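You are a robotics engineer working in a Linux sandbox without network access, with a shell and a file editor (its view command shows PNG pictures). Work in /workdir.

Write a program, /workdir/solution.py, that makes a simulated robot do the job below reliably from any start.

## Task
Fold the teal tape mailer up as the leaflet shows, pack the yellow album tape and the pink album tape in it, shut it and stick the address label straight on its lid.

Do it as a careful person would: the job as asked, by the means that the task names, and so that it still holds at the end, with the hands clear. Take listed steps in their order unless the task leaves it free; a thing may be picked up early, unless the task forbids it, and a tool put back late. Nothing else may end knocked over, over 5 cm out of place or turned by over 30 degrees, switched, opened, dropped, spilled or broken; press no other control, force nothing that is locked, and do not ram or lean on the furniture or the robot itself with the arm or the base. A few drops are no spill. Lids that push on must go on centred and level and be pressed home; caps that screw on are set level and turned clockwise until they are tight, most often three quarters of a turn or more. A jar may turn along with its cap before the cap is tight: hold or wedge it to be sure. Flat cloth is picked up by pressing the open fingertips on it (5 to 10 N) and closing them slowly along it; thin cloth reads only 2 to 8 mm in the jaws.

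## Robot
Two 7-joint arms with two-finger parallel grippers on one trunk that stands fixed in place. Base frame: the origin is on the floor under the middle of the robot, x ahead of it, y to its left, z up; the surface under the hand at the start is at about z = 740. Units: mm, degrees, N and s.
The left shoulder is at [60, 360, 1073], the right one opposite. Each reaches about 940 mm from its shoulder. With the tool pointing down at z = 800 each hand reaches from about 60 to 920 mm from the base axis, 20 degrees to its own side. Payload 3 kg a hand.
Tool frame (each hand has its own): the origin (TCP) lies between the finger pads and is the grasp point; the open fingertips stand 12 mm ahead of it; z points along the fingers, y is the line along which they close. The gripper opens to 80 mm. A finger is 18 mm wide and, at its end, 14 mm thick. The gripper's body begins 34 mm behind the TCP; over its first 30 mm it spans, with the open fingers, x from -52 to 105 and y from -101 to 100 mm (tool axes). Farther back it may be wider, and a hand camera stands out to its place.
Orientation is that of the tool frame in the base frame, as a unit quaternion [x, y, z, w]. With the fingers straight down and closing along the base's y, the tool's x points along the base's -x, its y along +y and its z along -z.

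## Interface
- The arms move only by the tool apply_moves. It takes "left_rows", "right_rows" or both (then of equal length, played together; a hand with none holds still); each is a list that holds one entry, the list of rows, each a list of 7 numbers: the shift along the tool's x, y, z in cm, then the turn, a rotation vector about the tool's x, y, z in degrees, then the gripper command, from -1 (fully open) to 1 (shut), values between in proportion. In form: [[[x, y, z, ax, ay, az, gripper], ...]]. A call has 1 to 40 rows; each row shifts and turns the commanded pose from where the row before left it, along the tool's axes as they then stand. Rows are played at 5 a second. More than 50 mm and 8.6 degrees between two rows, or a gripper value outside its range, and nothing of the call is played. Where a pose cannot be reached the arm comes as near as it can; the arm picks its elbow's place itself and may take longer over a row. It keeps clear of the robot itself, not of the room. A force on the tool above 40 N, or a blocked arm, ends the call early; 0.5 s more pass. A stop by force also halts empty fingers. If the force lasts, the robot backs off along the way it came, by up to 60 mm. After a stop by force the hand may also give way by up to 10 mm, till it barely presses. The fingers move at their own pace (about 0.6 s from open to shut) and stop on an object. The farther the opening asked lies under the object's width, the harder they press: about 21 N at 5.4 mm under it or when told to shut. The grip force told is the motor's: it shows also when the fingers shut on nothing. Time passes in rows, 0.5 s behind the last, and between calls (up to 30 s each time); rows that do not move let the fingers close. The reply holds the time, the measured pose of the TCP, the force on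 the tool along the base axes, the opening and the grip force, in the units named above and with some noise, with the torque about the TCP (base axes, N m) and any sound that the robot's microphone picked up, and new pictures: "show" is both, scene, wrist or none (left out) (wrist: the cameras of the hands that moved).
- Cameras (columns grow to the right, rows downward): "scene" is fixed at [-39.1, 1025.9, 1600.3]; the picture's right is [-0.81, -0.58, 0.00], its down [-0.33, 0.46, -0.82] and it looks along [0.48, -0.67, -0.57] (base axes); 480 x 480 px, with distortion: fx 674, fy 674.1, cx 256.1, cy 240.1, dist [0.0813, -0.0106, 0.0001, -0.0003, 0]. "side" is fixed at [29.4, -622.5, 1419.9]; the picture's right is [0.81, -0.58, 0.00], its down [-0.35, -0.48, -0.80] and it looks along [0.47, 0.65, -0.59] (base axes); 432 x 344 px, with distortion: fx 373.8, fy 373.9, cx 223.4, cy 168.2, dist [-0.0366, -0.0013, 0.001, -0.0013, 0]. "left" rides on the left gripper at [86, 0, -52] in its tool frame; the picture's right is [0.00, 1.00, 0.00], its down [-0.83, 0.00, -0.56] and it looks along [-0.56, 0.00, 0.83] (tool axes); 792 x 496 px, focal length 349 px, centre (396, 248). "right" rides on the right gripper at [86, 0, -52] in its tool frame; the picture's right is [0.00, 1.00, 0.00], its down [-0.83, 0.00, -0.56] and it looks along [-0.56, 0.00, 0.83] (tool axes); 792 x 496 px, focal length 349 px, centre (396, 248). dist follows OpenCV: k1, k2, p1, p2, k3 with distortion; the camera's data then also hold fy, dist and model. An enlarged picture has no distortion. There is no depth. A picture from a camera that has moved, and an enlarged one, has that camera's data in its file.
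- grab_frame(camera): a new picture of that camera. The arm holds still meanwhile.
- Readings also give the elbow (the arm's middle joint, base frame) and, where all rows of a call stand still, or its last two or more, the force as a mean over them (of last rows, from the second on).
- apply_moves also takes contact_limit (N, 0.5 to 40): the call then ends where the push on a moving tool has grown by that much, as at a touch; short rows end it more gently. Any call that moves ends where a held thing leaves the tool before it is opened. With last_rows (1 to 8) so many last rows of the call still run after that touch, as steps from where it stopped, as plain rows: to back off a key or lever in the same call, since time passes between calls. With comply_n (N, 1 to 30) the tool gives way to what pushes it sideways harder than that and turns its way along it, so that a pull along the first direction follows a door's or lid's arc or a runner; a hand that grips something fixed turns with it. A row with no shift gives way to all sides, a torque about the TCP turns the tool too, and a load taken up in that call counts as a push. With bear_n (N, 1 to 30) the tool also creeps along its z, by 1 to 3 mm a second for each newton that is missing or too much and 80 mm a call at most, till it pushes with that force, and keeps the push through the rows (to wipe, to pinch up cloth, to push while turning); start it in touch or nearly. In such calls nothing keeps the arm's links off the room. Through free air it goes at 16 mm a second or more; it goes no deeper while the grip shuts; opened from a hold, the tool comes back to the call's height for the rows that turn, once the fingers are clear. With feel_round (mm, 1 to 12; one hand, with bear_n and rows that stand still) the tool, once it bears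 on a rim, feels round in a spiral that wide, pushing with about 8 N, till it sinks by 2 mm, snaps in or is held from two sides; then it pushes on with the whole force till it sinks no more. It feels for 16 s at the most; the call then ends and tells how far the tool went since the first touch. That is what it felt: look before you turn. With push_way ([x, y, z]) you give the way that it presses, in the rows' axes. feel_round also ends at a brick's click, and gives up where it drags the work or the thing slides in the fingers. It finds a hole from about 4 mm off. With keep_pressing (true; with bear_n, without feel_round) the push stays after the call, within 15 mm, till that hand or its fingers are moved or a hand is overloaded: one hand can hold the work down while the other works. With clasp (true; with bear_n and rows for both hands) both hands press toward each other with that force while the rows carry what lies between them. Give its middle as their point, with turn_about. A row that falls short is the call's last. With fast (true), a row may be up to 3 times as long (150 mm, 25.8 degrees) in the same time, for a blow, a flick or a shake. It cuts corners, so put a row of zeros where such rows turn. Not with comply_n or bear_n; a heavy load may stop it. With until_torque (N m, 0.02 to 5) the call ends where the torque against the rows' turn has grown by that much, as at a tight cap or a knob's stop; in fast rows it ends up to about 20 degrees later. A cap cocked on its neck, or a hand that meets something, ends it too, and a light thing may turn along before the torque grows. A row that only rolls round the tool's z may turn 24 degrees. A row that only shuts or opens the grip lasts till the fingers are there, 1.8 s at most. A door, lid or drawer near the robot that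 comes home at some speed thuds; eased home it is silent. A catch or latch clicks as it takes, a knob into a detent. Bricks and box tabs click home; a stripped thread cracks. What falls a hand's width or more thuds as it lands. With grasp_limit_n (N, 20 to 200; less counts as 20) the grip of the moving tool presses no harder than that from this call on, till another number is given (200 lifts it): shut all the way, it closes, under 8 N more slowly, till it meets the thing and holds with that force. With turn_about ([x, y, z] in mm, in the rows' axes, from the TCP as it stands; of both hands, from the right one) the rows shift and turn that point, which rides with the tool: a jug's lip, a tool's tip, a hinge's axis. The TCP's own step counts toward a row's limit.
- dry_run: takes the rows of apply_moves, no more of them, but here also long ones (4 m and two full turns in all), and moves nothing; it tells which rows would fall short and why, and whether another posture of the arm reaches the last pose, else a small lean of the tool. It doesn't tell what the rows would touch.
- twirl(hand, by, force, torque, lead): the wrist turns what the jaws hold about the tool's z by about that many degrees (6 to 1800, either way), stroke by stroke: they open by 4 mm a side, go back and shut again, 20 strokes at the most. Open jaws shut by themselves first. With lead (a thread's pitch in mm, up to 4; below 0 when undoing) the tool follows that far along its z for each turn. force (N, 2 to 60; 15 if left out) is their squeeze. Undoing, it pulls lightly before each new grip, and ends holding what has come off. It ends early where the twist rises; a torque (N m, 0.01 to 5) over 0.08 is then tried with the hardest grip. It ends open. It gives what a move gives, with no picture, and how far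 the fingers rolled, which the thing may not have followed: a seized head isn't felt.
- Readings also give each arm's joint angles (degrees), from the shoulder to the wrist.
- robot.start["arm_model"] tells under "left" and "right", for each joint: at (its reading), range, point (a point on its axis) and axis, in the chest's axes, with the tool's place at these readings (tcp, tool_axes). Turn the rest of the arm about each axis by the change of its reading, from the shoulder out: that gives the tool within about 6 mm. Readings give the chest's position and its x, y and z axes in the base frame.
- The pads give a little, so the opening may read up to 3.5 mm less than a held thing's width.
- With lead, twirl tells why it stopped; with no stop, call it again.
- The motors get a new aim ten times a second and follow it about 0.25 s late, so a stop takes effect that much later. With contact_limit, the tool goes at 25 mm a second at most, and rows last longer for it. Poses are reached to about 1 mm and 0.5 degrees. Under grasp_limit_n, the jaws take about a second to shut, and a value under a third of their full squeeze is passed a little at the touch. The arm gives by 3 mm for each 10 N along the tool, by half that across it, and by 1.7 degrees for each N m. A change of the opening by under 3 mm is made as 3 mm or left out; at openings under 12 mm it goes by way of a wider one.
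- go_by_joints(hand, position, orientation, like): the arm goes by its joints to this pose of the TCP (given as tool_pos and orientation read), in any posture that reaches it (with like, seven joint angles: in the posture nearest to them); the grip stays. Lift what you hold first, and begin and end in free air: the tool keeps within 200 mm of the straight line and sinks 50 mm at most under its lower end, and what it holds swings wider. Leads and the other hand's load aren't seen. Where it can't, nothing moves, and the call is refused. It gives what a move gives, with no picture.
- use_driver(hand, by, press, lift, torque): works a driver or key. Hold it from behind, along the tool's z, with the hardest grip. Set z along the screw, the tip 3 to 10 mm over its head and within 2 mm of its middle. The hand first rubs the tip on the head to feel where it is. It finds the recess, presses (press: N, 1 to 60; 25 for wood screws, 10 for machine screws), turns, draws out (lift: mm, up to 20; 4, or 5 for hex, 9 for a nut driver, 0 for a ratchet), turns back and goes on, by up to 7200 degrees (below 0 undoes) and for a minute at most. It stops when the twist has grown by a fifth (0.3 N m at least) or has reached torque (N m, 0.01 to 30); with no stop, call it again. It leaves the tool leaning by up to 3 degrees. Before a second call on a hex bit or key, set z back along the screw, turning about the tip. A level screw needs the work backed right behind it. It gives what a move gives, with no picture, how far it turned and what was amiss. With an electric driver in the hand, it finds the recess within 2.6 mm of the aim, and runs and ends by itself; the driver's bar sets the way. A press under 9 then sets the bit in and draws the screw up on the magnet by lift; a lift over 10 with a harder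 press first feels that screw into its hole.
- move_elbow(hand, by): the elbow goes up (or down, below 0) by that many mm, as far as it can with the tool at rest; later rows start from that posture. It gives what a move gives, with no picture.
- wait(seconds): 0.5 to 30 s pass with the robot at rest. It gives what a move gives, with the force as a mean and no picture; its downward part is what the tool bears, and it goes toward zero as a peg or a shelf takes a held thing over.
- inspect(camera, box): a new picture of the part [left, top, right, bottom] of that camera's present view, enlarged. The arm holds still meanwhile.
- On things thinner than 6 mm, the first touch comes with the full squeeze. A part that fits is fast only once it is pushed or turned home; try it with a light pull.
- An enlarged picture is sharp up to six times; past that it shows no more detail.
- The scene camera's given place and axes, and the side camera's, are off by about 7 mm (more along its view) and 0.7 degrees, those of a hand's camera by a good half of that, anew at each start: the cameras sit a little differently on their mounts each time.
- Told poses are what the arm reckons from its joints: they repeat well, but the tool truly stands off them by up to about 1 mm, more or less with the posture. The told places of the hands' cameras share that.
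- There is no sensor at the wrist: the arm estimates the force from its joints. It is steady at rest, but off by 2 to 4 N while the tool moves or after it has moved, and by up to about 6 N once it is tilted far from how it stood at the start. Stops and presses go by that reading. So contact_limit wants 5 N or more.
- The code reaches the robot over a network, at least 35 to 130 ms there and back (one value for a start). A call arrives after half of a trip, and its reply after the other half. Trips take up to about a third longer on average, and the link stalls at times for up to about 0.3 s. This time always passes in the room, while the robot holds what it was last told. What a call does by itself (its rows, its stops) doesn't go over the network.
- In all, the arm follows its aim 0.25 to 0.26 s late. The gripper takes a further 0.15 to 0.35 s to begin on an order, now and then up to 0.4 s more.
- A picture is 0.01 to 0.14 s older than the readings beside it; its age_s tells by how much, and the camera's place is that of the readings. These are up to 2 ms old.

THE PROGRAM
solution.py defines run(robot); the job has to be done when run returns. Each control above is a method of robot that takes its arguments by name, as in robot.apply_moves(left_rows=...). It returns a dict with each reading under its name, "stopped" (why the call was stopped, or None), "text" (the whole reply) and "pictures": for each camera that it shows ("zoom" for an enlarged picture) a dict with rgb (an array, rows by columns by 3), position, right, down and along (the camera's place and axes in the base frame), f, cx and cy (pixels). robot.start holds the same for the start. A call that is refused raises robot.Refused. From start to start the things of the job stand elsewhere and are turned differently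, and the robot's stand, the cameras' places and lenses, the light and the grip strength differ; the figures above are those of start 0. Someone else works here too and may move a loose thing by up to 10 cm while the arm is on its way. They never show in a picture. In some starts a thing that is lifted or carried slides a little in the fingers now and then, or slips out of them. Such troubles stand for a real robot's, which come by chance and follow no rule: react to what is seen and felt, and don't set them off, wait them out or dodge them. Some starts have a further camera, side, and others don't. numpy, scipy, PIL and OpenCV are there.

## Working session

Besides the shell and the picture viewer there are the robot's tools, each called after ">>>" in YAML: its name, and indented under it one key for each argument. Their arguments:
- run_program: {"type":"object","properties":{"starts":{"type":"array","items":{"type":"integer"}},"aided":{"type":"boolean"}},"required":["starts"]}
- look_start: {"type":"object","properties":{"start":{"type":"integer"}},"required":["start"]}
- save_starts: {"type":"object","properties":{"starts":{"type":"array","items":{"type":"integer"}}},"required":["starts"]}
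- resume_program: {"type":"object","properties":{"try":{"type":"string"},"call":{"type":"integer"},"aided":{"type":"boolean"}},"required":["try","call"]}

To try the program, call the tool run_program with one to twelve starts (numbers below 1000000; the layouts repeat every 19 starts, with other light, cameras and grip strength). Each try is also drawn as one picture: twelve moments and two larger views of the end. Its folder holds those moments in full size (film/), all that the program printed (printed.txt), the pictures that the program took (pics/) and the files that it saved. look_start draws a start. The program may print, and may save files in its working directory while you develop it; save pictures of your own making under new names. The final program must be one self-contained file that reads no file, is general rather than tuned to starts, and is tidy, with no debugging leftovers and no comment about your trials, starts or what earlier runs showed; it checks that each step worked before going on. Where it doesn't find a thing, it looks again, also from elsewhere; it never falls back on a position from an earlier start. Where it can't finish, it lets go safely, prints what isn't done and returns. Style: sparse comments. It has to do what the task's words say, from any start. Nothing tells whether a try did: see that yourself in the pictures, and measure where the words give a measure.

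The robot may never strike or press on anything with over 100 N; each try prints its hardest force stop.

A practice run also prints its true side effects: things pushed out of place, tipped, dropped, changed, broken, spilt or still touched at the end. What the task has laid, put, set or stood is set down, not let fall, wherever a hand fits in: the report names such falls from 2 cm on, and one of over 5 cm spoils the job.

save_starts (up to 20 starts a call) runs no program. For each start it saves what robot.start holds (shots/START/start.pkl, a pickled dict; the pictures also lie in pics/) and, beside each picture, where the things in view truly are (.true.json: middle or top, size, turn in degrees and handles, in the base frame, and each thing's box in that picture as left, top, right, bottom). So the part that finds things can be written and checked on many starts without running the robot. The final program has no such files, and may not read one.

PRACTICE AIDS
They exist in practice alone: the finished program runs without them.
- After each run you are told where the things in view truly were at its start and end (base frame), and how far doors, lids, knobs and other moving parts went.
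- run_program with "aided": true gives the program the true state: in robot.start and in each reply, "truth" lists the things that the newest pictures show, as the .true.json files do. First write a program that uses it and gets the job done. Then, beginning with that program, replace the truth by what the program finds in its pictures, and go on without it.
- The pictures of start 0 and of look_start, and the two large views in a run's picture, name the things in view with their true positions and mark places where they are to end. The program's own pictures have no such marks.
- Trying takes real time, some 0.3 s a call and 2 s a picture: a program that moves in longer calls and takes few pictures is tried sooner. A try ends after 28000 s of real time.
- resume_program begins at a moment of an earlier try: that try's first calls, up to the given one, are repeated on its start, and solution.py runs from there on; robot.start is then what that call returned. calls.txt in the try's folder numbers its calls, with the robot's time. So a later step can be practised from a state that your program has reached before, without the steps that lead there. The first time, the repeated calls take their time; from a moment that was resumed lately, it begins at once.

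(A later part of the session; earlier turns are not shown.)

>>> run_program:
  starts: [96,98,100,101,103,105,106,107,109,110,111,112]
  aided: true

```text
start 96: the program ran to its end; ended at 476 s after 202 calls; force stops 0; side effects: none; picture: runs/088_start96/film.png
truly, at the start (base frame, mm): teal tape mailer middle [542.0, 109.0, 741.0], turned -102.0 degrees; yellow album tape middle [508.0, -342.0, 783.0], turned -42.0 degrees; teal tape mailer inside top [546.0, 108.0, 743.0], turned -102.0 degrees; pink album tape middle [555.0, -289.0, 783.0], turned -42.0 degrees; address label middle [562.0, 399.0, 815.0], turned -76.0 degrees; label feeder middle [599.0, 407.0, 777.0], turned -76.0 degrees; teal tape mailer left inner wall middle [579.0, 291.0, 741.0], turned to 0.0 degrees (shut 90.0, open 0.0); teal tape mailer left wall top middle [573.0, 259.0, 741.0], turned to 0.0 degrees (shut 90.0, open 0.0); teal tape mailer left outer wall middle [566.0, 226.0, 741.0], turned to -0.0 degrees (shut 90.0, open 0.0); teal tape mailer left back ear middle [648.0, 199.0, 741.0], turned to 0.0 degrees (shut 90.0, open 0.0); tape holder middle [531.0, -316.0, 751.0], turned -42.0 degrees; mailer leaflet middle [789.0, 435.0, 873.0], turned -90.0 degrees; teal tape mailer left front ear middle [480.0, 234.0, 741.0], turned to -0.0 degrees (shut 90.0, open 0.0); teal tape mailer left lid wing middle [732.0, 172.0, 741.0], turned to 0.0 degrees (shut 90.0, open 0.0); teal tape mailer right inner wall middle [504.0, -73.0, 741.0], turned to 0.0 degrees (shut 90.0, open 0.0); preamp tube middle [520.0, -457.0, 780.0], turned -90.0 degrees
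truly, at the end (base frame, mm): teal tape mailer middle [438.0, 21.0, 741.0], turned -90.0 degrees; yellow album tape middle [434.0, 23.0, 751.0], turned -89.0 degrees; teal tape mailer inside top [442.0, 21.0, 743.0], turned -90.0 degrees; pink album tape middle [442.0, 25.0, 768.0], turned -89.0 degrees; address label middle [438.0, 3.0, 802.0], turned -89.0 degrees; teal tape mailer right wall top middle [438.0, -64.0, 803.0], turned to 80.0 degrees (shut 90.0, open 0.0); teal tape mailer right front ear middle [406.0, -64.0, 771.0], turned to 89.5 degrees (shut 90.0, open 0.0); teal tape mailer right outer wall middle [438.0, -68.0, 772.0], turned to 89.6 degrees (shut 90.0, open 0.0); teal tape mailer right lid wing middle [439.0, -53.0, 778.0], turned to 96.9 degrees (shut 90.0, open 0.0); teal tape mailer right inner wall middle [438.0, -60.0, 774.0], turned to 99.3 degrees (shut 90.0, open 0.0); teal tape mailer left wall top middle [437.0, 106.0, 803.0], turned to 87.7 degrees (shut 90.0, open 0.0); teal tape mailer lid middle [438.0, 21.0, 800.0], turned to 91.5 degrees (shut 90.0, open 0.0); teal tape mailer left outer wall middle [437.0, 110.0, 772.0], turned to 89.5 degrees (shut 90.0, open 0.0); teal tape mailer left front ear middle [405.0, 106.0, 771.0], turned to 89.5 degrees (shut 90.0, open 0.0); teal tape mailer left lid wing middle [438.0, 95.0, 778.0], turned to 96.9 degrees (shut 90.0, open 0.0); teal tape mailer left inner wall middle [437.0, 102.0, 773.0], turned to 91.7 degrees (shut 90.0, open 0.0)
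truly, parts that move: teal tape mailer left inner wall turns from 90 (shut) to 0 (open) degrees: 0 at the start, 0 to 114.1 on the way, 91.7 at the end; teal tape mailer left wall top turns from 90 (shut) to 0 (open) degrees: 0 at the start, 0 to 99.1 on the way, 87.7 at the end; teal tape mailer left outer wall turns from 90 (shut) to 0 (open) degrees: -0 at the start, -0.1 to 90.4 on the way, 89.5 at the end; teal tape mailer left back ear turns from 90 (shut) to 0 (open) degrees: 0 at the start, 0 to 131.4 on the way, 89.5 at the end; teal tape mailer left front ear turns from 90 (shut) to 0 (open) degrees: -0 at the start, -2.5 to 150.4 on the way, 89.5 at the end; teal tape mailer left lid wing turns from 90 (shut) to 0 (open) degrees: 0 at the start, -7.5 to 167.7 on the way, 96.9 at the end; teal tape mailer right inner wall turns from 90 (shut) to 0 (open) degrees: 0 at the start, 0 to 119.8 on the way, 99.3 at the end; teal tape mailer front wall turns from 90 (shut) to 0 (open) degrees: 0 at the start, -31.7 to 92.4 on the way, 89.3 at the end
end t475 box(1,-0,1) y-1 t0 lid=92 llw=97 lwt=88 riw=99 rlw=97 rwt=80 ~A(1,-18,62)y-90t2 ~P(5,4,28)y-90t180 ~Y(-3,2,11)y-90t180

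start 98: the program ran to its end; ended at 470 s after 202 calls; force stops 0; side effects: none; picture: runs/088_start98/film.png
truly, at the start (base frame, mm): teal tape mailer middle [420.0, -22.0, 741.0], turned -91.0 degrees; yellow album tape middle [397.0, -316.0, 783.0], turned -99.0 degrees; teal tape mailer inside top [424.0, -22.0, 743.0], turned -91.0 degrees; pink album tape middle [466.0, -327.0, 783.0], turned -99.0 degrees; address label middle [374.0, 387.0, 815.0], turned -125.0 degrees; pickup leaflet middle [676.0, -370.0, 873.0], turned 90.0 degrees; tape holder middle [431.0, -321.0, 751.0], turned -99.0 degrees; teal tape mailer right inner wall middle [417.0, -209.0, 741.0], turned to 0.0 degrees (shut 90.0, open 0.0); teal tape mailer right back ear middle [504.0, -134.0, 741.0], turned to 0.0 degrees (shut 90.0, open 0.0); teal tape mailer right wall top middle [418.0, -175.0, 741.0], turned to 0.0 degrees (shut 90.0, open 0.0); teal tape mailer right lid wing middle [592.0, -125.0, 741.0], turned to 0.0 degrees (shut 90.0, open 0.0); teal tape mailer right outer wall middle [419.0, -141.0, 741.0], turned to -0.0 degrees (shut 90.0, open 0.0); teal tape mailer left lid wing middle [595.0, 74.0, 741.0], turned to 0.0 degrees (shut 90.0, open 0.0); mailer leaflet middle [650.0, 381.0, 873.0], turned -89.0 degrees; power tube middle [485.0, -507.0, 794.0], turned -90.0 degrees; teal tape mailer left back ear middle [508.0, 86.0, 741.0], turned to 0.0 degrees (shut 90.0, open 0.0)
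truly, at the end (base frame, mm): teal tape mailer middle [420.0, 6.0, 741.0], turned -90.0 degrees; yellow album tape middle [426.0, 6.0, 751.0], turned -88.0 degrees; teal tape mailer inside top [424.0, 6.0, 743.0], turned -90.0 degrees; pink album tape middle [437.0, 7.0, 768.0], turned -89.0 degrees; address label middle [420.0, -15.0, 802.0], turned -89.0 degrees; teal tape mailer left wall top middle [419.0, 91.0, 803.0], turned to 87.1 degrees (shut 90.0, open 0.0); teal tape mailer right wall top middle [420.0, -79.0, 803.0], turned to 81.0 degrees (shut 90.0, open 0.0); label feeder middle [405.0, 366.0, 777.0], turned -125.0 degrees; teal tape mailer left outer wall middle [419.0, 95.0, 772.0], turned to 89.6 degrees (shut 90.0, open 0.0); teal tape mailer left lid wing middle [420.0, 80.0, 778.0], turned to 98.6 degrees (shut 90.0, open 0.0); teal tape mailer left front ear middle [388.0, 91.0, 771.0], turned to 89.5 degrees (shut 90.0, open 0.0); teal tape mailer left inner wall middle [419.0, 87.0, 773.0], turned to 92.3 degrees (shut 90.0, open 0.0); teal tape mailer right outer wall middle [420.0, -82.0, 772.0], turned to 89.6 degrees (shut 90.0, open 0.0); teal tape mailer right lid wing middle [421.0, -68.0, 778.0], turned to 96.7 degrees (shut 90.0, open 0.0); teal tape mailer right inner wall middle [420.0, -75.0, 774.0], turned to 98.3 degrees (shut 90.0, open 0.0); teal tape mailer right front ear middle [388.0, -79.0, 771.0], turned to 89.5 degrees (shut 90.0, open 0.0)
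truly, parts that move: teal tape mailer right inner wall turns from 90 (shut) to 0 (open) degrees: 0 at the start, 0 to 120 on the way, 98.3 at the end; teal tape mailer right back ear turns from 90 (shut) to 0 (open) degrees: 0 at the start, -0.1 to 129.8 on the way, 89.5 at the end; teal tape mailer right wall top turns from 90 (shut) to 0 (open) degrees: 0 at the start, 0 to 81.2 on the way, 81 at the end; teal tape mailer right lid wing turns from 90 (shut) to 0 (open) degrees: 0 at the start, 0 to 167.1 on the way, 96.7 at the end; teal tape mailer right outer wall turns from 90 (shut) to 0 (open) degrees: -0 at the start, -1.2 to 100 on the way, 89.6 at the end; teal tape mailer left lid wing turns from 90 (shut) to 0 (open) degrees: 0 at the start, -6.8 to 170.1 on the way, 98.6 at the end; teal tape mailer left back ear turns from 90 (shut) to 0 (open) degrees: 0 at the start, 0 to 130.2 on the way, 89.5 at the end; teal tape mailer left inner wall turns from 90 (shut) to 0 (open) degrees: 0 at the start, 0 to 115 on the way, 92.3 at the end
end t469 box(2,0,1) y-0 t0 liw=92 llw=99 lwt=87 riw=98 rlw=97 rwt=81 ~A(2,-21,62)y-89t2 ~P(19,1,28)y-89t180 ~Y(8,0,11)y-88t180

start 100: the program ran to its end; ended at 498 s after 204 calls; force stops 1, the hardest at 40 N; side effects: none; picture: runs/088_start100/film.png
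truly, at the start (base frame, mm): teal tape mailer middle [368.0, 63.0, 741.0], turned -91.0 degrees; yellow album tape middle [434.0, -268.0, 783.0], turned 147.0 degrees; teal tape mailer inside top [372.0, 63.0, 743.0], turned -91.0 degrees; pink album tape middle [395.0, -326.0, 783.0], turned 147.0 degrees; address label middle [355.0, 348.0, 815.0], turned -74.0 degrees; teal tape mailer left lid wing middle [544.0, 158.0, 741.0], turned to 0.0 degrees (shut 90.0, open 0.0); teal tape mailer left back ear middle [457.0, 171.0, 741.0], turned to 0.0 degrees (shut 90.0, open 0.0); pickup leaflet middle [676.0, -320.0, 873.0], turned 90.0 degrees; teal tape mailer lid middle [541.0, 59.0, 741.0], turned to -0.0 degrees (shut 90.0, open 0.0); teal tape mailer tuck flap middle [622.0, 57.0, 741.0], turned to -0.0 degrees (shut 90.0, open 0.0); tape holder middle [415.0, -297.0, 751.0], turned 147.0 degrees; teal tape mailer back wall middle [455.0, 61.0, 741.0], turned to -0.0 degrees (shut 90.0, open 0.0); power tube middle [485.0, -457.0, 794.0], turned -90.0 degrees; mailer leaflet middle [633.0, 435.0, 873.0], turned -90.0 degrees; teal tape mailer left outer wall middle [371.0, 182.0, 741.0], turned to -0.0 degrees (shut 90.0, open 0.0); teal tape mailer left wall top middle [372.0, 216.0, 741.0], turned to 0.0 degrees (shut 90.0, open 0.0)
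truly, at the end (base frame, mm): teal tape mailer middle [420.0, 22.0, 741.0], turned -90.0 degrees; yellow album tape middle [428.0, 21.0, 751.0], turned 89.0 degrees; teal tape mailer inside top [424.0, 22.0, 743.0], turned -90.0 degrees; pink album tape middle [424.0, 24.0, 768.0], turned 88.0 degrees; address label middle [419.0, 4.0, 802.0], turned -90.0 degrees; teal tape mailer right wall top middle [420.0, -63.0, 803.0], turned to 79.6 degrees (shut 90.0, open 0.0); label feeder middle [392.0, 358.0, 777.0], turned -74.0 degrees; teal tape mailer right outer wall middle [420.0, -66.0, 772.0], turned to 89.6 degrees (shut 90.0, open 0.0); teal tape mailer left wall top middle [420.0, 107.0, 803.0], turned to 83.5 degrees (shut 90.0, open 0.0); teal tape mailer right lid wing middle [421.0, -52.0, 778.0], turned to 98.1 degrees (shut 90.0, open 0.0); teal tape mailer right inner wall middle [420.0, -59.0, 774.0], turned to 99.6 degrees (shut 90.0, open 0.0); teal tape mailer right back ear middle [451.0, -63.0, 770.0], turned to 89.5 degrees (shut 90.0, open 0.0); teal tape mailer lid middle [421.0, 22.0, 800.0], turned to 91.5 degrees (shut 90.0, open 0.0); tape holder middle [415.0, -297.0, 751.0], turned 147.0 degrees; teal tape mailer left outer wall middle [420.0, 111.0, 772.0], turned to 89.6 degrees (shut 90.0, open 0.0); teal tape mailer left front ear middle [388.0, 107.0, 771.0], turned to 89.5 degrees (shut 90.0, open 0.0)
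truly, parts that move: teal tape mailer left lid wing turns from 90 (shut) to 0 (open) degrees: 0 at the start, -6.7 to 167.2 on the way, 97.2 at the end; teal tape mailer left back ear turns from 90 (shut) to 0 (open) degrees: 0 at the start, -0.1 to 122 on the way, 89.5 at the end; teal tape mailer lid turns from 90 (shut) to 0 (open) degrees: -0 at the start, -3.2 to 91.5 on the way, 91.5 at the end; teal tape mailer tuck flap turns from 90 (shut) to 0 (open) degrees: -0 at the start, -0.7 to 108.3 on the way, 88.1 at the end; teal tape mailer back wall turns from 90 (shut) to 0 (open) degrees: -0 at the start, -0 to 136.1 on the way, 90.9 at the end; teal tape mailer left outer wall turns from 90 (shut) to 0 (open) degrees: -0 at the start, -0.1 to 90.4 on the way, 89.6 at the end; teal tape mailer left wall top turns from 90 (shut) to 0 (open) degrees: 0 at the start, 0 to 99.3 on the way, 83.5 at the end; teal tape mailer left inner wall turns from 90 (shut) to 0 (open) degrees: 0 at the start, 0 to 111.6 on the way, 95.8 at the end
end t497 box(3,-0,1) y0 t0 lid=92 lwt=84 riw=100 rlw=98 rwt=80 ~A(2,-18,62)y-90t2 ~P(7,2,28)y88t0 ~Y(11,-1,11)y89t0

start 101: the program ran to its end; ended at 476 s after 202 calls; force stops 0; side effects: none; picture: runs/088_start101/film.png
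truly, at the start (base frame, mm): teal tape mailer middle [533.0, 39.0, 741.0], turned -119.0 degrees; yellow album tape middle [592.0, -276.0, 783.0], turned 160.0 degrees; teal tape mailer inside top [536.0, 37.0, 743.0], turned -119.0 degrees; pink album tape middle [568.0, -341.0, 783.0], turned 160.0 degrees; address label middle [482.0, 345.0, 815.0], turned -93.0 degrees; label feeder middle [520.0, 343.0, 777.0], turned -93.0 degrees; tape holder middle [580.0, -308.0, 751.0], turned 160.0 degrees; teal tape mailer left front ear middle [512.0, 176.0, 741.0], turned to -0.0 degrees (shut 90.0, open 0.0); pickup leaflet middle [776.0, -370.0, 873.0], turned 90.0 degrees; teal tape mailer right lid wing middle [635.0, -133.0, 741.0], turned to 0.0 degrees (shut 90.0, open 0.0); teal tape mailer left wall top middle [607.0, 172.0, 741.0], turned to 0.0 degrees (shut 90.0, open 0.0); teal tape mailer left inner wall middle [624.0, 201.0, 741.0], turned to 0.0 degrees (shut 90.0, open 0.0); teal tape mailer left outer wall middle [591.0, 142.0, 741.0], turned to -0.0 degrees (shut 90.0, open 0.0); teal tape mailer right back ear middle [554.0, -99.0, 741.0], turned to 0.0 degrees (shut 90.0, open 0.0); teal tape mailer front wall middle [457.0, 81.0, 741.0], turned to 0.0 degrees (shut 90.0, open 0.0); teal tape mailer right inner wall middle [442.0, -124.0, 741.0], turned to 0.0 degrees (shut 90.0, open 0.0)
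truly, at the end (base frame, mm): teal tape mailer middle [438.0, 5.0, 741.0], turned -90.0 degrees; yellow album tape middle [435.0, 6.0, 751.0], turned 91.0 degrees; teal tape mailer inside top [442.0, 5.0, 743.0], turned -90.0 degrees; pink album tape middle [433.0, 10.0, 768.0], turned 93.0 degrees; address label middle [439.0, -14.0, 802.0], turned -90.0 degrees; teal tape mailer left wall top middle [437.0, 91.0, 803.0], turned to 84.2 degrees (shut 90.0, open 0.0); teal tape mailer right wall top middle [438.0, -80.0, 803.0], turned to 79.1 degrees (shut 90.0, open 0.0); teal tape mailer left outer wall middle [437.0, 94.0, 772.0], turned to 89.6 degrees (shut 90.0, open 0.0); teal tape mailer left front ear middle [405.0, 90.0, 771.0], turned to 89.5 degrees (shut 90.0, open 0.0); label feeder middle [520.0, 343.0, 777.0], turned -93.0 degrees; teal tape mailer left lid wing middle [438.0, 79.0, 778.0], turned to 97.9 degrees (shut 90.0, open 0.0); teal tape mailer right outer wall middle [438.0, -83.0, 772.0], turned to 89.6 degrees (shut 90.0, open 0.0); teal tape mailer right front ear middle [406.0, -80.0, 771.0], turned to 89.5 degrees (shut 90.0, open 0.0); teal tape mailer left inner wall middle [437.0, 87.0, 773.0], turned to 95.1 degrees (shut 90.0, open 0.0); teal tape mailer right lid wing middle [439.0, -69.0, 778.0], turned to 96.8 degrees (shut 90.0, open 0.0); teal tape mailer right inner wall middle [438.0, -76.0, 774.0], turned to 100.1 degrees (shut 90.0, open 0.0)
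truly, parts that move: teal tape mailer left front ear turns from 90 (shut) to 0 (open) degrees: -0 at the start, -0 to 151.2 on the way, 89.5 at the end; teal tape mailer right lid wing turns from 90 (shut) to 0 (open) degrees: 0 at the start, -0.8 to 167.4 on the way, 96.8 at the end; teal tape mailer left wall top turns from 90 (shut) to 0 (open) degrees: 0 at the start, 0 to 99 on the way, 84.2 at the end; teal tape mailer left inner wall turns from 90 (shut) to 0 (open) degrees: 0 at the start, 0 to 113.9 on the way, 95.1 at the end; teal tape mailer left outer wall turns from 90 (shut) to 0 (open) degrees: -0 at the start, -0 to 90.4 on the way, 89.6 at the end; teal tape mailer right back ear turns from 90 (shut) to 0 (open) degrees: 0 at the start, -0.1 to 133.1 on the way, 89.5 at the end; teal tape mailer front wall turns from 90 (shut) to 0 (open) degrees: 0 at the start, -31.4 to 92.5 on the way, 89.3 at the end; teal tape mailer right inner wall turns from 90 (shut) to 0 (open) degrees: 0 at the start, 0 to 120 on the way, 100.1 at the end
end t475 box(0,1,1) y-0 t0 liw=95 llw=98 lwt=84 riw=100 rlw=97 rwt=79 ~A(1,-18,62)y-90t2 ~P(-5,6,28)y93t0 ~Y(-3,2,11)y91t0

start 103: the program ran to its end; ended at 485 s after 203 calls; force stops 0; side effects: none; picture: runs/088_start103/film.png
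truly, at the start (base frame, mm): teal tape mailer middle [416.0, -14.0, 741.0], turned -74.0 degrees; yellow album tape middle [494.0, -341.0, 783.0], turned 144.0 degrees; teal tape mailer inside top [420.0, -12.0, 743.0], turned -74.0 degrees; pink album tape middle [452.0, -398.0, 783.0], turned 144.0 degrees; address label middle [394.0, 393.0, 815.0], turned -93.0 degrees; teal tape mailer right inner wall middle [466.0, -193.0, 741.0], turned to 0.0 degrees (shut 90.0, open 0.0); teal tape mailer right wall top middle [457.0, -161.0, 741.0], turned to 0.0 degrees (shut 90.0, open 0.0); tape holder middle [473.0, -369.0, 751.0], turned 144.0 degrees; teal tape mailer right outer wall middle [448.0, -128.0, 741.0], turned to -0.0 degrees (shut 90.0, open 0.0); teal tape mailer right back ear middle [528.0, -96.0, 741.0], turned to 0.0 degrees (shut 90.0, open 0.0); pickup leaflet middle [726.0, -370.0, 873.0], turned 90.0 degrees; mailer leaflet middle [695.0, 379.0, 873.0], turned -95.0 degrees; teal tape mailer right front ear middle [363.0, -143.0, 741.0], turned to -0.0 degrees (shut 90.0, open 0.0); teal tape mailer right lid wing middle [609.0, -62.0, 741.0], turned to 0.0 degrees (shut 90.0, open 0.0); power tube middle [535.0, -507.0, 794.0], turned -90.0 degrees; preamp tube middle [470.0, -507.0, 780.0], turned -90.0 degrees
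truly, at the end (base frame, mm): teal tape mailer middle [439.0, 5.0, 741.0], turned -91.0 degrees; yellow album tape middle [446.0, 8.0, 751.0], turned 90.0 degrees; teal tape mailer inside top [443.0, 5.0, 743.0], turned -91.0 degrees; pink album tape middle [439.0, 5.0, 768.0], turned 93.0 degrees; address label middle [440.0, -13.0, 802.0], turned -90.0 degrees; teal tape mailer left wall top middle [440.0, 90.0, 803.0], turned to 83.2 degrees (shut 90.0, open 0.0); teal tape mailer right wall top middle [438.0, -80.0, 803.0], turned to 79.9 degrees (shut 90.0, open 0.0); label feeder middle [432.0, 391.0, 777.0], turned -93.0 degrees; teal tape mailer left outer wall middle [440.0, 94.0, 772.0], turned to 89.6 degrees (shut 90.0, open 0.0); teal tape mailer left front ear middle [408.0, 91.0, 771.0], turned to 89.5 degrees (shut 90.0, open 0.0); teal tape mailer right outer wall middle [438.0, -83.0, 772.0], turned to 89.6 degrees (shut 90.0, open 0.0); teal tape mailer left lid wing middle [441.0, 79.0, 778.0], turned to 98.6 degrees (shut 90.0, open 0.0); teal tape mailer right front ear middle [406.0, -79.0, 771.0], turned to 89.5 degrees (shut 90.0, open 0.0); teal tape mailer left inner wall middle [440.0, 87.0, 773.0], turned to 96.0 degrees (shut 90.0, open 0.0); teal tape mailer right lid wing middle [439.0, -70.0, 778.0], turned to 94.3 degrees (shut 90.0, open 0.0); teal tape mailer right inner wall middle [438.0, -76.0, 774.0], turned to 99.3 degrees (shut 90.0, open 0.0)
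truly, parts that move: teal tape mailer right inner wall turns from 90 (shut) to 0 (open) degrees: 0 at the start, 0 to 119.6 on the way, 99.3 at the end; teal tape mailer right wall top turns from 90 (shut) to 0 (open) degrees: 0 at the start, 0 to 80.4 on the way, 79.9 at the end; teal tape mailer right outer wall turns from 90 (shut) to 0 (open) degrees: -0 at the start, -0.8 to 100.7 on the way, 89.6 at the end; teal tape mailer right back ear turns from 90 (shut) to 0 (open) degrees: 0 at the start, -0.1 to 133.7 on the way, 89.5 at the end; teal tape mailer right front ear turns from 90 (shut) to 0 (open) degrees: -0 at the start, -0 to 144.2 on the way, 89.5 at the end; teal tape mailer right lid wing turns from 90 (shut) to 0 (open) degrees: 0 at the start, -0.2 to 164.9 on the way, 94.3 at the end; teal tape mailer left inner wall turns from 90 (shut) to 0 (open) degrees: 0 at the start, 0 to 113.6 on the way, 96 at the end; teal tape mailer left wall top turns from 90 (shut) to 0 (open) degrees: 0 at the start, 0 to 99.1 on the way, 83.2 at the end
end t484 box(1,0,1) y-0 t0 liw=96 llw=99 lwt=83 riw=99 rlw=94 rwt=80 ~A(2,-18,62)y-89t2 ~P(1,0,28)y94t0 ~Y(8,3,11)y91t0

start 105: the program ran to its end; ended at 484 s after 207 calls; force stops 0; side effects: none; picture: runs/088_start105/film.png
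truly, at the start (base frame, mm): teal tape mailer middle [535.0, -75.0, 741.0], turned -73.0 degrees; yellow album tape middle [633.0, -379.0, 783.0], turned 94.0 degrees; teal tape mailer inside top [539.0, -74.0, 743.0], turned -73.0 degrees; pink album tape middle [563.0, -385.0, 783.0], turned 94.0 degrees; address label middle [546.0, 353.0, 815.0], turned -122.0 degrees; label feeder middle [578.0, 333.0, 777.0], turned -122.0 degrees; teal tape mailer left lid wing middle [672.0, 70.0, 741.0], turned to 0.0 degrees (shut 90.0, open 0.0); teal tape mailer left back ear middle [586.0, 55.0, 741.0], turned to 0.0 degrees (shut 90.0, open 0.0); teal tape mailer left inner wall middle [482.0, 103.0, 741.0], turned to 0.0 degrees (shut 90.0, open 0.0); mailer leaflet middle [808.0, 342.0, 873.0], turned -90.0 degrees; teal tape mailer left wall top middle [491.0, 71.0, 741.0], turned to 0.0 degrees (shut 90.0, open 0.0); teal tape mailer left outer wall middle [501.0, 39.0, 741.0], turned to -0.0 degrees (shut 90.0, open 0.0); tape holder middle [598.0, -382.0, 751.0], turned 94.0 degrees; teal tape mailer lid middle [700.0, -26.0, 741.0], turned to -0.0 degrees (shut 90.0, open 0.0); teal tape mailer right front ear middle [485.0, -205.0, 741.0], turned to -0.0 degrees (shut 90.0, open 0.0); teal tape mailer back wall middle [619.0, -50.0, 741.0], turned to -0.0 degrees (shut 90.0, open 0.0)
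truly, at the end (base frame, mm): teal tape mailer middle [476.0, -41.0, 741.0], turned -90.0 degrees; yellow album tape middle [473.0, -43.0, 751.0], turned 90.0 degrees; teal tape mailer inside top [480.0, -41.0, 743.0], turned -90.0 degrees; pink album tape middle [476.0, -42.0, 768.0], turned 90.0 degrees; address label middle [479.0, -58.0, 802.0], turned -90.0 degrees; teal tape mailer left wall top middle [476.0, 45.0, 803.0], turned to 82.9 degrees (shut 90.0, open 0.0); teal tape mailer right wall top middle [476.0, -126.0, 803.0], turned to 79.6 degrees (shut 90.0, open 0.0); teal tape mailer left front ear middle [444.0, 44.0, 771.0], turned to 89.5 degrees (shut 90.0, open 0.0); teal tape mailer right front ear middle [444.0, -126.0, 771.0], turned to 89.5 degrees (shut 90.0, open 0.0); teal tape mailer left outer wall middle [476.0, 48.0, 772.0], turned to 89.6 degrees (shut 90.0, open 0.0); teal tape mailer right outer wall middle [476.0, -129.0, 772.0], turned to 89.6 degrees (shut 90.0, open 0.0); teal tape mailer left lid wing middle [477.0, 34.0, 778.0], turned to 96.6 degrees (shut 90.0, open 0.0); teal tape mailer left inner wall middle [476.0, 41.0, 773.0], turned to 96.3 degrees (shut 90.0, open 0.0); teal tape mailer right inner wall middle [476.0, -122.0, 774.0], turned to 99.6 degrees (shut 90.0, open 0.0); teal tape mailer right lid wing middle [477.0, -114.0, 778.0], turned to 98.8 degrees (shut 90.0, open 0.0); teal tape mailer left back ear middle [507.0, 44.0, 770.0], turned to 89.5 degrees (shut 90.0, open 0.0)
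truly, parts that move: teal tape mailer left lid wing turns from 90 (shut) to 0 (open) degrees: 0 at the start, -7.8 to 166.9 on the way, 96.6 at the end; teal tape mailer left back ear turns from 90 (shut) to 0 (open) degrees: 0 at the start, 0 to 129 on the way, 89.5 at the end; teal tape mailer left inner wall turns from 90 (shut) to 0 (open) degrees: 0 at the start, 0 to 113.7 on the way, 96.3 at the end; teal tape mailer left wall top turns from 90 (shut) to 0 (open) degrees: 0 at the start, 0 to 99 on the way, 82.9 at the end; teal tape mailer left outer wall turns from 90 (shut) to 0 (open) degrees: -0 at the start, -0.1 to 90.4 on the way, 89.6 at the end; teal tape mailer lid turns from 90 (shut) to 0 (open) degrees: -0 at the start, -6.2 to 91.5 on the way, 91.5 at the end; teal tape mailer right front ear turns from 90 (shut) to 0 (open) degrees: -0 at the start, -0 to 145.3 on the way, 89.5 at the end; teal tape mailer back wall turns from 90 (shut) to 0 (open) degrees: -0 at the start, -0 to 136.3 on the way, 90.9 at the end
end t484 box(-1,-2,1) y-0 t0 liw=96 llw=97 lwt=83 riw=100 rlw=99 rwt=80 ~A(2,-19,62)y-90t2 ~P(-1,-3,28)y90t0 ~Y(-4,-4,11)y90t0

start 106: the program ran to its end; ended at 478 s after 203 calls; force stops 0; side effects: none; picture: runs/088_start106/film.png
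truly, at the start (base frame, mm): teal tape mailer middle [433.0, 53.0, 741.0], turned -90.0 degrees; yellow album tape middle [542.0, -268.0, 783.0], turned 139.0 degrees; teal tape mailer inside top [437.0, 53.0, 743.0], turned -90.0 degrees; pink album tape middle [496.0, -321.0, 783.0], turned 139.0 degrees; address label middle [489.0, 433.0, 815.0], turned -112.0 degrees; tape holder middle [519.0, -294.0, 751.0], turned 139.0 degrees; teal tape mailer left back ear middle [519.0, 162.0, 741.0], turned to 0.0 degrees (shut 90.0, open 0.0); label feeder middle [524.0, 418.0, 777.0], turned -112.0 degrees; teal tape mailer left inner wall middle [434.0, 239.0, 741.0], turned to 0.0 degrees (shut 90.0, open 0.0); teal tape mailer left lid wing middle [607.0, 152.0, 741.0], turned to 0.0 degrees (shut 90.0, open 0.0); power tube middle [535.0, -457.0, 794.0], turned -90.0 degrees; pickup leaflet middle [726.0, -320.0, 873.0], turned 90.0 degrees; teal tape mailer left wall top middle [434.0, 206.0, 741.0], turned to 0.0 degrees (shut 90.0, open 0.0); teal tape mailer left outer wall middle [434.0, 172.0, 741.0], turned to -0.0 degrees (shut 90.0, open 0.0); preamp tube middle [470.0, -457.0, 780.0], turned -90.0 degrees; mailer leaflet middle [726.0, 430.0, 873.0], turned -91.0 degrees
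truly, at the end (base frame, mm): teal tape mailer middle [438.0, 23.0, 741.0], turned -90.0 degrees; yellow album tape middle [434.0, 24.0, 751.0], turned 90.0 degrees; teal tape mailer inside top [442.0, 23.0, 743.0], turned -90.0 degrees; pink album tape middle [435.0, 26.0, 768.0], turned 90.0 degrees; address label middle [440.0, 4.0, 802.0], turned -90.0 degrees; teal tape mailer right wall top middle [438.0, -62.0, 803.0], turned to 79.8 degrees (shut 90.0, open 0.0); teal tape mailer left wall top middle [437.0, 108.0, 803.0], turned to 83.9 degrees (shut 90.0, open 0.0); teal tape mailer right outer wall middle [438.0, -66.0, 772.0], turned to 89.6 degrees (shut 90.0, open 0.0); teal tape mailer right front ear middle [406.0, -63.0, 771.0], turned to 89.5 degrees (shut 90.0, open 0.0); teal tape mailer right lid wing middle [439.0, -51.0, 778.0], turned to 98.0 degrees (shut 90.0, open 0.0); teal tape mailer right inner wall middle [438.0, -59.0, 774.0], turned to 99.5 degrees (shut 90.0, open 0.0); teal tape mailer right back ear middle [469.0, -62.0, 770.0], turned to 89.5 degrees (shut 90.0, open 0.0); teal tape mailer lid middle [438.0, 23.0, 800.0], turned to 91.5 degrees (shut 90.0, open 0.0); label feeder middle [524.0, 419.0, 777.0], turned -112.0 degrees; teal tape mailer left outer wall middle [437.0, 111.0, 772.0], turned to 89.6 degrees (shut 90.0, open 0.0); teal tape mailer left front ear middle [405.0, 108.0, 771.0], turned to 89.5 degrees (shut 90.0, open 0.0)
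truly, parts that move: teal tape mailer left back ear turns from 90 (shut) to 0 (open) degrees: 0 at the start, 0 to 130.5 on the way, 89.5 at the end; teal tape mailer left inner wall turns from 90 (shut) to 0 (open) degrees: 0 at the start, 0 to 116.4 on the way, 95.4 at the end; teal tape mailer left lid wing turns from 90 (shut) to 0 (open) degrees: 0 at the start, -6.9 to 170 on the way, 98.7 at the end; teal tape mailer left wall top turns from 90 (shut) to 0 (open) degrees: 0 at the start, 0 to 99.1 on the way, 83.9 at the end; teal tape mailer left outer wall turns from 90 (shut) to 0 (open) degrees: -0 at the start, -0 to 90.4 on the way, 89.6 at the end; teal tape mailer left front ear turns from 90 (shut) to 0 (open) degrees: -0 at the start, -0.2 to 151 on the way, 89.5 at the end; teal tape mailer right inner wall turns from 90 (shut) to 0 (open) degrees: 0 at the start, 0 to 119.8 on the way, 99.5 at the end; teal tape mailer right wall top turns from 90 (shut) to 0 (open) degrees: 0 at the start, 0 to 80.5 on the way, 79.8 at the end
end t478 box(0,0,1) y-1 t0 lid=92 lwt=84 riw=100 rlw=98 rwt=80 ~A(2,-19,62)y-91t2 ~P(-3,3,28)y89t0 ~Y(-4,1,11)y89t0

start 107: the program ran to its end; ended at 293 s after 112 calls; force stops 2, the hardest at 45 N; side effects: none; picture: runs/088_start107/film.png
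truly, at the start (base frame, mm): teal tape mailer middle [551.0, 123.0, 741.0], turned -100.0 degrees; yellow album tape middle [571.0, -224.0, 783.0], turned -109.0 degrees; teal tape mailer inside top [554.0, 123.0, 743.0], turned -100.0 degrees; pink album tape middle [637.0, -247.0, 783.0], turned -109.0 degrees; address label middle [545.0, 454.0, 815.0], turned -82.0 degrees; teal tape mailer left wall top middle [577.0, 274.0, 741.0], turned to 0.0 degrees (shut 90.0, open 0.0); teal tape mailer left inner wall middle [583.0, 307.0, 741.0], turned to 0.0 degrees (shut 90.0, open 0.0); teal tape mailer left back ear middle [654.0, 216.0, 741.0], turned to 0.0 degrees (shut 90.0, open 0.0); teal tape mailer left outer wall middle [571.0, 240.0, 741.0], turned to -0.0 degrees (shut 90.0, open 0.0); tape holder middle [604.0, -236.0, 751.0], turned -109.0 degrees; label feeder middle [583.0, 459.0, 777.0], turned -82.0 degrees; teal tape mailer left lid wing middle [738.0, 191.0, 741.0], turned to 0.0 degrees (shut 90.0, open 0.0); teal tape mailer left front ear middle [486.0, 247.0, 741.0], turned to -0.0 degrees (shut 90.0, open 0.0); teal tape mailer right inner wall middle [518.0, -60.0, 741.0], turned to 0.0 degrees (shut 90.0, open 0.0); preamp tube middle [570.0, -407.0, 780.0], turned -90.0 degrees; power tube middle [635.0, -407.0, 794.0], turned -90.0 degrees
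truly, at the end (base frame, mm): teal tape mailer middle [482.0, 104.0, 741.0], turned -93.0 degrees; yellow album tape middle [571.0, -224.0, 783.0], turned -109.0 degrees; teal tape mailer inside top [486.0, 104.0, 743.0], turned -93.0 degrees; pink album tape middle [637.0, -247.0, 783.0], turned -109.0 degrees; address label middle [545.0, 454.0, 815.0], turned -82.0 degrees; teal tape mailer right lid wing middle [538.0, 1.0, 858.0], turned to 4.6 degrees (shut 90.0, open 0.0); teal tape mailer left lid wing middle [553.0, 199.0, 858.0], turned to -0.8 degrees (shut 90.0, open 0.0); teal tape mailer tuck flap middle [554.0, 99.0, 938.0], turned to 1.0 degrees (shut 90.0, open 0.0); teal tape mailer left wall top middle [489.0, 230.0, 792.0], turned to 51.0 degrees (shut 90.0, open 0.0); teal tape mailer left inner wall middle [488.0, 200.0, 801.0], turned to 66.9 degrees (shut 90.0, open 0.0); teal tape mailer right wall top middle [477.0, 19.0, 803.0], turned to 82.6 degrees (shut 90.0, open 0.0); teal tape mailer left front ear middle [455.0, 192.0, 771.0], turned to 86.8 degrees (shut 90.0, open 0.0); teal tape mailer right front ear middle [445.0, 21.0, 771.0], turned to 89.5 degrees (shut 90.0, open 0.0); teal tape mailer right outer wall middle [476.0, 15.0, 772.0], turned to 89.6 degrees (shut 90.0, open 0.0); teal tape mailer left outer wall middle [488.0, 211.0, 765.0], turned to 50.7 degrees (shut 90.0, open 0.0); teal tape mailer right inner wall middle [477.0, 23.0, 773.0], turned to 96.7 degrees (shut 90.0, open 0.0)
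truly, parts that move: teal tape mailer left wall top turns from 90 (shut) to 0 (open) degrees: 0 at the start, 0 to 99 on the way, 51 at the end; teal tape mailer left inner wall turns from 90 (shut) to 0 (open) degrees: 0 at the start, 0 to 119.5 on the way, 66.9 at the end; teal tape mailer left back ear turns from 90 (shut) to 0 (open) degrees: 0 at the start, 0 to 133.3 on the way, 84.9 at the end; teal tape mailer left outer wall turns from 90 (shut) to 0 (open) degrees: -0 at the start, -0.1 to 90.4 on the way, 50.7 at the end; teal tape mailer left lid wing turns from 90 (shut) to 0 (open) degrees: 0 at the start, -6.2 to 1.1 on the way, -0.8 at the end; teal tape mailer left front ear turns from 90 (shut) to 0 (open) degrees: -0 at the start, -1 to 152.2 on the way, 86.8 at the end; teal tape mailer right inner wall turns from 90 (shut) to 0 (open) degrees: 0 at the start, 0 to 120 on the way, 96.7 at the end; teal tape mailer front wall turns from 90 (shut) to 0 (open) degrees: 0 at the start, -31.3 to 92.4 on the way, 89.8 at the end
FAILED the tabs of the left wall are not home
fail t283 L(1,81,23.2) F(2,2,-2) w22.4 R(-57,-55,40.1) F(0,-5,-0) w3.0 box(0,1,2) y0 t0 liw=96 lwt=70 riw=97 rwt=83

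start 109: the program ran to its end; ended at 510 s after 210 calls; force stops 0; side effects: none; picture: runs/088_start109/film.png
truly, at the start (base frame, mm): teal tape mailer middle [408.0, -47.0, 741.0], turned -116.0 degrees; yellow album tape middle [348.0, -454.0, 783.0], turned -178.0 degrees; teal tape mailer inside top [411.0, -49.0, 743.0], turned -116.0 degrees; pink album tape middle [351.0, -524.0, 783.0], turned -178.0 degrees; address label middle [405.0, 247.0, 815.0], turned -102.0 degrees; tape holder middle [350.0, -489.0, 751.0], turned -178.0 degrees; power tube middle [485.0, -607.0, 794.0], turned -90.0 degrees; preamp tube middle [420.0, -607.0, 780.0], turned -90.0 degrees; teal tape mailer left lid wing middle [607.0, -35.0, 741.0], turned to 0.0 degrees (shut 90.0, open 0.0); preamp tube middle [420.0, -665.0, 780.0], turned -90.0 degrees; teal tape mailer left back ear middle [533.0, 13.0, 741.0], turned to 0.0 degrees (shut 90.0, open 0.0); rectifier tube middle [485.0, -665.0, 788.0], turned -90.0 degrees; pickup leaflet middle [676.0, -470.0, 873.0], turned 90.0 degrees; teal tape mailer lid middle [563.0, -124.0, 741.0], turned to -0.0 degrees (shut 90.0, open 0.0); teal tape mailer back wall middle [486.0, -86.0, 741.0], turned to -0.0 degrees (shut 90.0, open 0.0); tube block middle [440.0, -665.0, 750.0], turned -90.0 degrees
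truly, at the end (base frame, mm): teal tape mailer middle [420.0, -43.0, 741.0], turned -90.0 degrees; pink album tape middle [438.0, -43.0, 768.0], turned -90.0 degrees; address label middle [421.0, -61.0, 802.0], turned -90.0 degrees; teal tape mailer left wall top middle [419.0, 43.0, 803.0], turned to 82.0 degrees (shut 90.0, open 0.0); teal tape mailer left lid wing middle [420.0, 31.0, 778.0], turned to 98.6 degrees (shut 90.0, open 0.0); label feeder middle [442.0, 239.0, 777.0], turned -102.0 degrees; teal tape mailer left outer wall middle [419.0, 46.0, 772.0], turned to 89.6 degrees (shut 90.0, open 0.0); teal tape mailer left inner wall middle [419.0, 39.0, 773.0], turned to 97.3 degrees (shut 90.0, open 0.0); teal tape mailer left front ear middle [387.0, 42.0, 771.0], turned to 89.5 degrees (shut 90.0, open 0.0); teal tape mailer left back ear middle [450.0, 43.0, 770.0], turned to 89.5 degrees (shut 90.0, open 0.0); teal tape mailer lid middle [420.0, -43.0, 800.0], turned to 91.5 degrees (shut 90.0, open 0.0); teal tape mailer right wall top middle [420.0, -128.0, 803.0], turned to 82.4 degrees (shut 90.0, open 0.0); teal tape mailer front wall middle [363.0, -43.0, 772.0], turned to 89.3 degrees (shut 90.0, open 0.0); teal tape mailer tuck flap middle [366.0, -43.0, 771.0], turned to 88.1 degrees (shut 90.0, open 0.0); teal tape mailer back wall middle [476.0, -42.0, 772.0], turned to 90.9 degrees (shut 90.0, open 0.0); teal tape mailer right outer wall middle [420.0, -131.0, 772.0], turned to 89.6 degrees (shut 90.0, open 0.0)
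truly, parts that move: teal tape mailer left lid wing turns from 90 (shut) to 0 (open) degrees: 0 at the start, -7 to 170 on the way, 98.6 at the end; teal tape mailer left back ear turns from 90 (shut) to 0 (open) degrees: 0 at the start, 0 to 128.5 on the way, 89.5 at the end; teal tape mailer lid turns from 90 (shut) to 0 (open) degrees: -0 at the start, -9.5 to 91.5 on the way, 91.5 at the end; teal tape mailer back wall turns from 90 (shut) to 0 (open) degrees: -0 at the start, -0 to 136.3 on the way, 90.9 at the end; teal tape mailer right back ear turns from 90 (shut) to 0 (open) degrees: 0 at the start, -0.1 to 131.7 on the way, 89.5 at the end; teal tape mailer right inner wall turns from 90 (shut) to 0 (open) degrees: 0 at the start, 0 to 120.2 on the way, 96.8 at the end; teal tape mailer right wall top turns from 90 (shut) to 0 (open) degrees: 0 at the start, 0 to 82.6 on the way, 82.4 at the end; teal tape mailer right outer wall turns from 90 (shut) to 0 (open) degrees: -0 at the start, -0.9 to 101 on the way, 89.6 at the end
end t509 box(1,0,1) y-0 t0 lid=92 liw=97 llw=99 lwt=82 rwt=82 tuck=88 ~A(2,-18,62)y-90t2 ~P(19,0,28)y-90t180 ~Y(-3,-1,11)y-89t180

start 110: the program ran to its end; ended at 308 s after 115 calls; force stops 2, the hardest at 43 N; side effects: none; picture: runs/088_start110/film.png
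truly, at the start (base frame, mm): teal tape mailer middle [386.0, -57.0, 741.0], turned -97.0 degrees; yellow album tape middle [417.0, -445.0, 783.0], turned 135.0 degrees; teal tape mailer inside top [390.0, -57.0, 743.0], turned -97.0 degrees; pink album tape middle [367.0, -494.0, 783.0], turned 135.0 degrees; address label middle [274.0, 281.0, 815.0], turned -69.0 degrees; teal tape mailer left back ear middle [485.0, 42.0, 741.0], turned to 0.0 degrees (shut 90.0, open 0.0); pickup leaflet middle [626.0, -470.0, 873.0], turned 90.0 degrees; teal tape mailer left outer wall middle [401.0, 61.0, 741.0], turned to -0.0 degrees (shut 90.0, open 0.0); teal tape mailer left wall top middle [405.0, 95.0, 741.0], turned to 0.0 degrees (shut 90.0, open 0.0); teal tape mailer left lid wing middle [570.0, 21.0, 741.0], turned to 0.0 degrees (shut 90.0, open 0.0); teal tape mailer left inner wall middle [409.0, 128.0, 741.0], turned to 0.0 degrees (shut 90.0, open 0.0); teal tape mailer back wall middle [473.0, -67.0, 741.0], turned to -0.0 degrees (shut 90.0, open 0.0); mailer leaflet middle [595.0, 274.0, 873.0], turned -88.0 degrees; teal tape mailer lid middle [558.0, -78.0, 741.0], turned to -0.0 degrees (shut 90.0, open 0.0); teal tape mailer left front ear middle [315.0, 63.0, 741.0], turned to -0.0 degrees (shut 90.0, open 0.0); tape holder middle [392.0, -470.0, 751.0], turned 135.0 degrees
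truly, at the end (base frame, mm): teal tape mailer middle [372.0, -115.0, 741.0], turned -91.0 degrees; yellow album tape middle [417.0, -445.0, 783.0], turned 135.0 degrees; teal tape mailer inside top [376.0, -115.0, 743.0], turned -91.0 degrees; pink album tape middle [367.0, -494.0, 783.0], turned 135.0 degrees; address label middle [274.0, 281.0, 815.0], turned -69.0 degrees; teal tape mailer right lid wing middle [432.0, -215.0, 858.0], turned to -1.3 degrees (shut 90.0, open 0.0); teal tape mailer tuck flap middle [437.0, -116.0, 939.0], turned to 0.1 degrees (shut 90.0, open 0.0); teal tape mailer left lid wing middle [435.0, -16.0, 858.0], turned to -1.0 degrees (shut 90.0, open 0.0); teal tape mailer right wall top middle [371.0, -200.0, 803.0], turned to 84.2 degrees (shut 90.0, open 0.0); teal tape mailer lid middle [433.0, -116.0, 857.0], turned to -0.6 degrees (shut 90.0, open 0.0); teal tape mailer left wall top middle [373.0, 10.0, 793.0], turned to 50.8 degrees (shut 90.0, open 0.0); teal tape mailer left inner wall middle [373.0, -20.0, 802.0], turned to 66.8 degrees (shut 90.0, open 0.0); teal tape mailer right outer wall middle [371.0, -204.0, 772.0], turned to 89.6 degrees (shut 90.0, open 0.0); teal tape mailer right back ear middle [403.0, -201.0, 772.0], turned to 89.5 degrees (shut 90.0, open 0.0); teal tape mailer right inner wall middle [371.0, -196.0, 773.0], turned to 95.1 degrees (shut 90.0, open 0.0); teal tape mailer right front ear middle [339.0, -200.0, 771.0], turned to 89.5 degrees (shut 90.0, open 0.0)
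truly, parts that move: teal tape mailer left back ear turns from 90 (shut) to 0 (open) degrees: 0 at the start, 0 to 132.7 on the way, 85 at the end; teal tape mailer left outer wall turns from 90 (shut) to 0 (open) degrees: -0 at the start, -0.1 to 90.4 on the way, 51.5 at the end; teal tape mailer left wall top turns from 90 (shut) to 0 (open) degrees: 0 at the start, 0 to 99 on the way, 50.8 at the end; teal tape mailer left lid wing turns from 90 (shut) to 0 (open) degrees: 0 at the start, -7.6 to 0.9 on the way, -1 at the end; teal tape mailer left inner wall turns from 90 (shut) to 0 (open) degrees: 0 at the start, 0 to 119.6 on the way, 66.8 at the end; teal tape mailer back wall turns from 90 (shut) to 0 (open) degrees: -0 at the start, -0 to 135.9 on the way, 87.6 at the end; teal tape mailer lid turns from 90 (shut) to 0 (open) degrees: -0 at the start, -2.4 to 10.1 on the way, -0.6 at the end; teal tape mailer left front ear turns from 90 (shut) to 0 (open) degrees: -0 at the start, -2.1 to 150 on the way, 86.5 at the end
FAILED the tabs of the left wall are not home
fail t296 L(1,82,23.2) F(-2,7,-3) w22.6 R(-57,-55,39.3) F(-2,-3,2) w2.9 box(0,2,2) y0 t0 liw=108 lwt=69 riw=95 rwt=84

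start 111: the program ran to its end; ended at 506 s after 213 calls; force stops 0; side effects: none; picture: runs/088_start111/film.png
truly, at the start (base frame, mm): teal tape mailer middle [447.0, 59.0, 741.0], turned -82.0 degrees; yellow album tape middle [433.0, -266.0, 783.0], turned 82.0 degrees; teal tape mailer inside top [451.0, 59.0, 743.0], turned -82.0 degrees; pink album tape middle [364.0, -256.0, 783.0], turned 82.0 degrees; address label middle [343.0, 410.0, 815.0], turned -93.0 degrees; teal tape mailer left back ear middle [517.0, 179.0, 741.0], turned to 0.0 degrees (shut 90.0, open 0.0); teal tape mailer left lid wing middle [605.0, 181.0, 741.0], turned to 0.0 degrees (shut 90.0, open 0.0); teal tape mailer left wall top middle [426.0, 210.0, 741.0], turned to 0.0 degrees (shut 90.0, open 0.0); teal tape mailer left inner wall middle [422.0, 243.0, 741.0], turned to 0.0 degrees (shut 90.0, open 0.0); teal tape mailer left outer wall middle [431.0, 177.0, 741.0], turned to -0.0 degrees (shut 90.0, open 0.0); mailer leaflet middle [661.0, 434.0, 873.0], turned -87.0 degrees; pickup leaflet middle [676.0, -320.0, 873.0], turned 90.0 degrees; teal tape mailer back wall middle [533.0, 70.0, 741.0], turned to -0.0 degrees (shut 90.0, open 0.0); label feeder middle [380.0, 408.0, 777.0], turned -93.0 degrees; teal tape mailer lid middle [618.0, 82.0, 741.0], turned to -0.0 degrees (shut 90.0, open 0.0); teal tape mailer right inner wall middle [472.0, -126.0, 741.0], turned to 0.0 degrees (shut 90.0, open 0.0)
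truly, at the end (base frame, mm): teal tape mailer middle [421.0, 44.0, 741.0], turned -90.0 degrees; yellow album tape middle [430.0, 44.0, 751.0], turned 89.0 degrees; teal tape mailer inside top [425.0, 44.0, 743.0], turned -90.0 degrees; pink album tape middle [433.0, 43.0, 768.0], turned 89.0 degrees; address label middle [422.0, 25.0, 802.0], turned -91.0 degrees; teal tape mailer right wall top middle [420.0, -41.0, 803.0], turned to 78.7 degrees (shut 90.0, open 0.0); teal tape mailer left wall top middle [421.0, 130.0, 803.0], turned to 87.8 degrees (shut 90.0, open 0.0); label feeder middle [380.0, 408.0, 777.0], turned -93.0 degrees; teal tape mailer right outer wall middle [420.0, -44.0, 772.0], turned to 89.7 degrees (shut 90.0, open 0.0); teal tape mailer right lid wing middle [421.0, -30.0, 778.0], turned to 97.4 degrees (shut 90.0, open 0.0); teal tape mailer right inner wall middle [420.0, -37.0, 774.0], turned to 100.5 degrees (shut 90.0, open 0.0); teal tape mailer right front ear middle [388.0, -40.0, 771.0], turned to 89.5 degrees (shut 90.0, open 0.0); tape holder middle [399.0, -261.0, 751.0], turned 82.0 degrees; teal tape mailer right back ear middle [451.0, -41.0, 770.0], turned to 89.5 degrees (shut 90.0, open 0.0); teal tape mailer left outer wall middle [421.0, 133.0, 772.0], turned to 89.5 degrees (shut 90.0, open 0.0); teal tape mailer left lid wing middle [422.0, 119.0, 778.0], turned to 97.4 degrees (shut 90.0, open 0.0)
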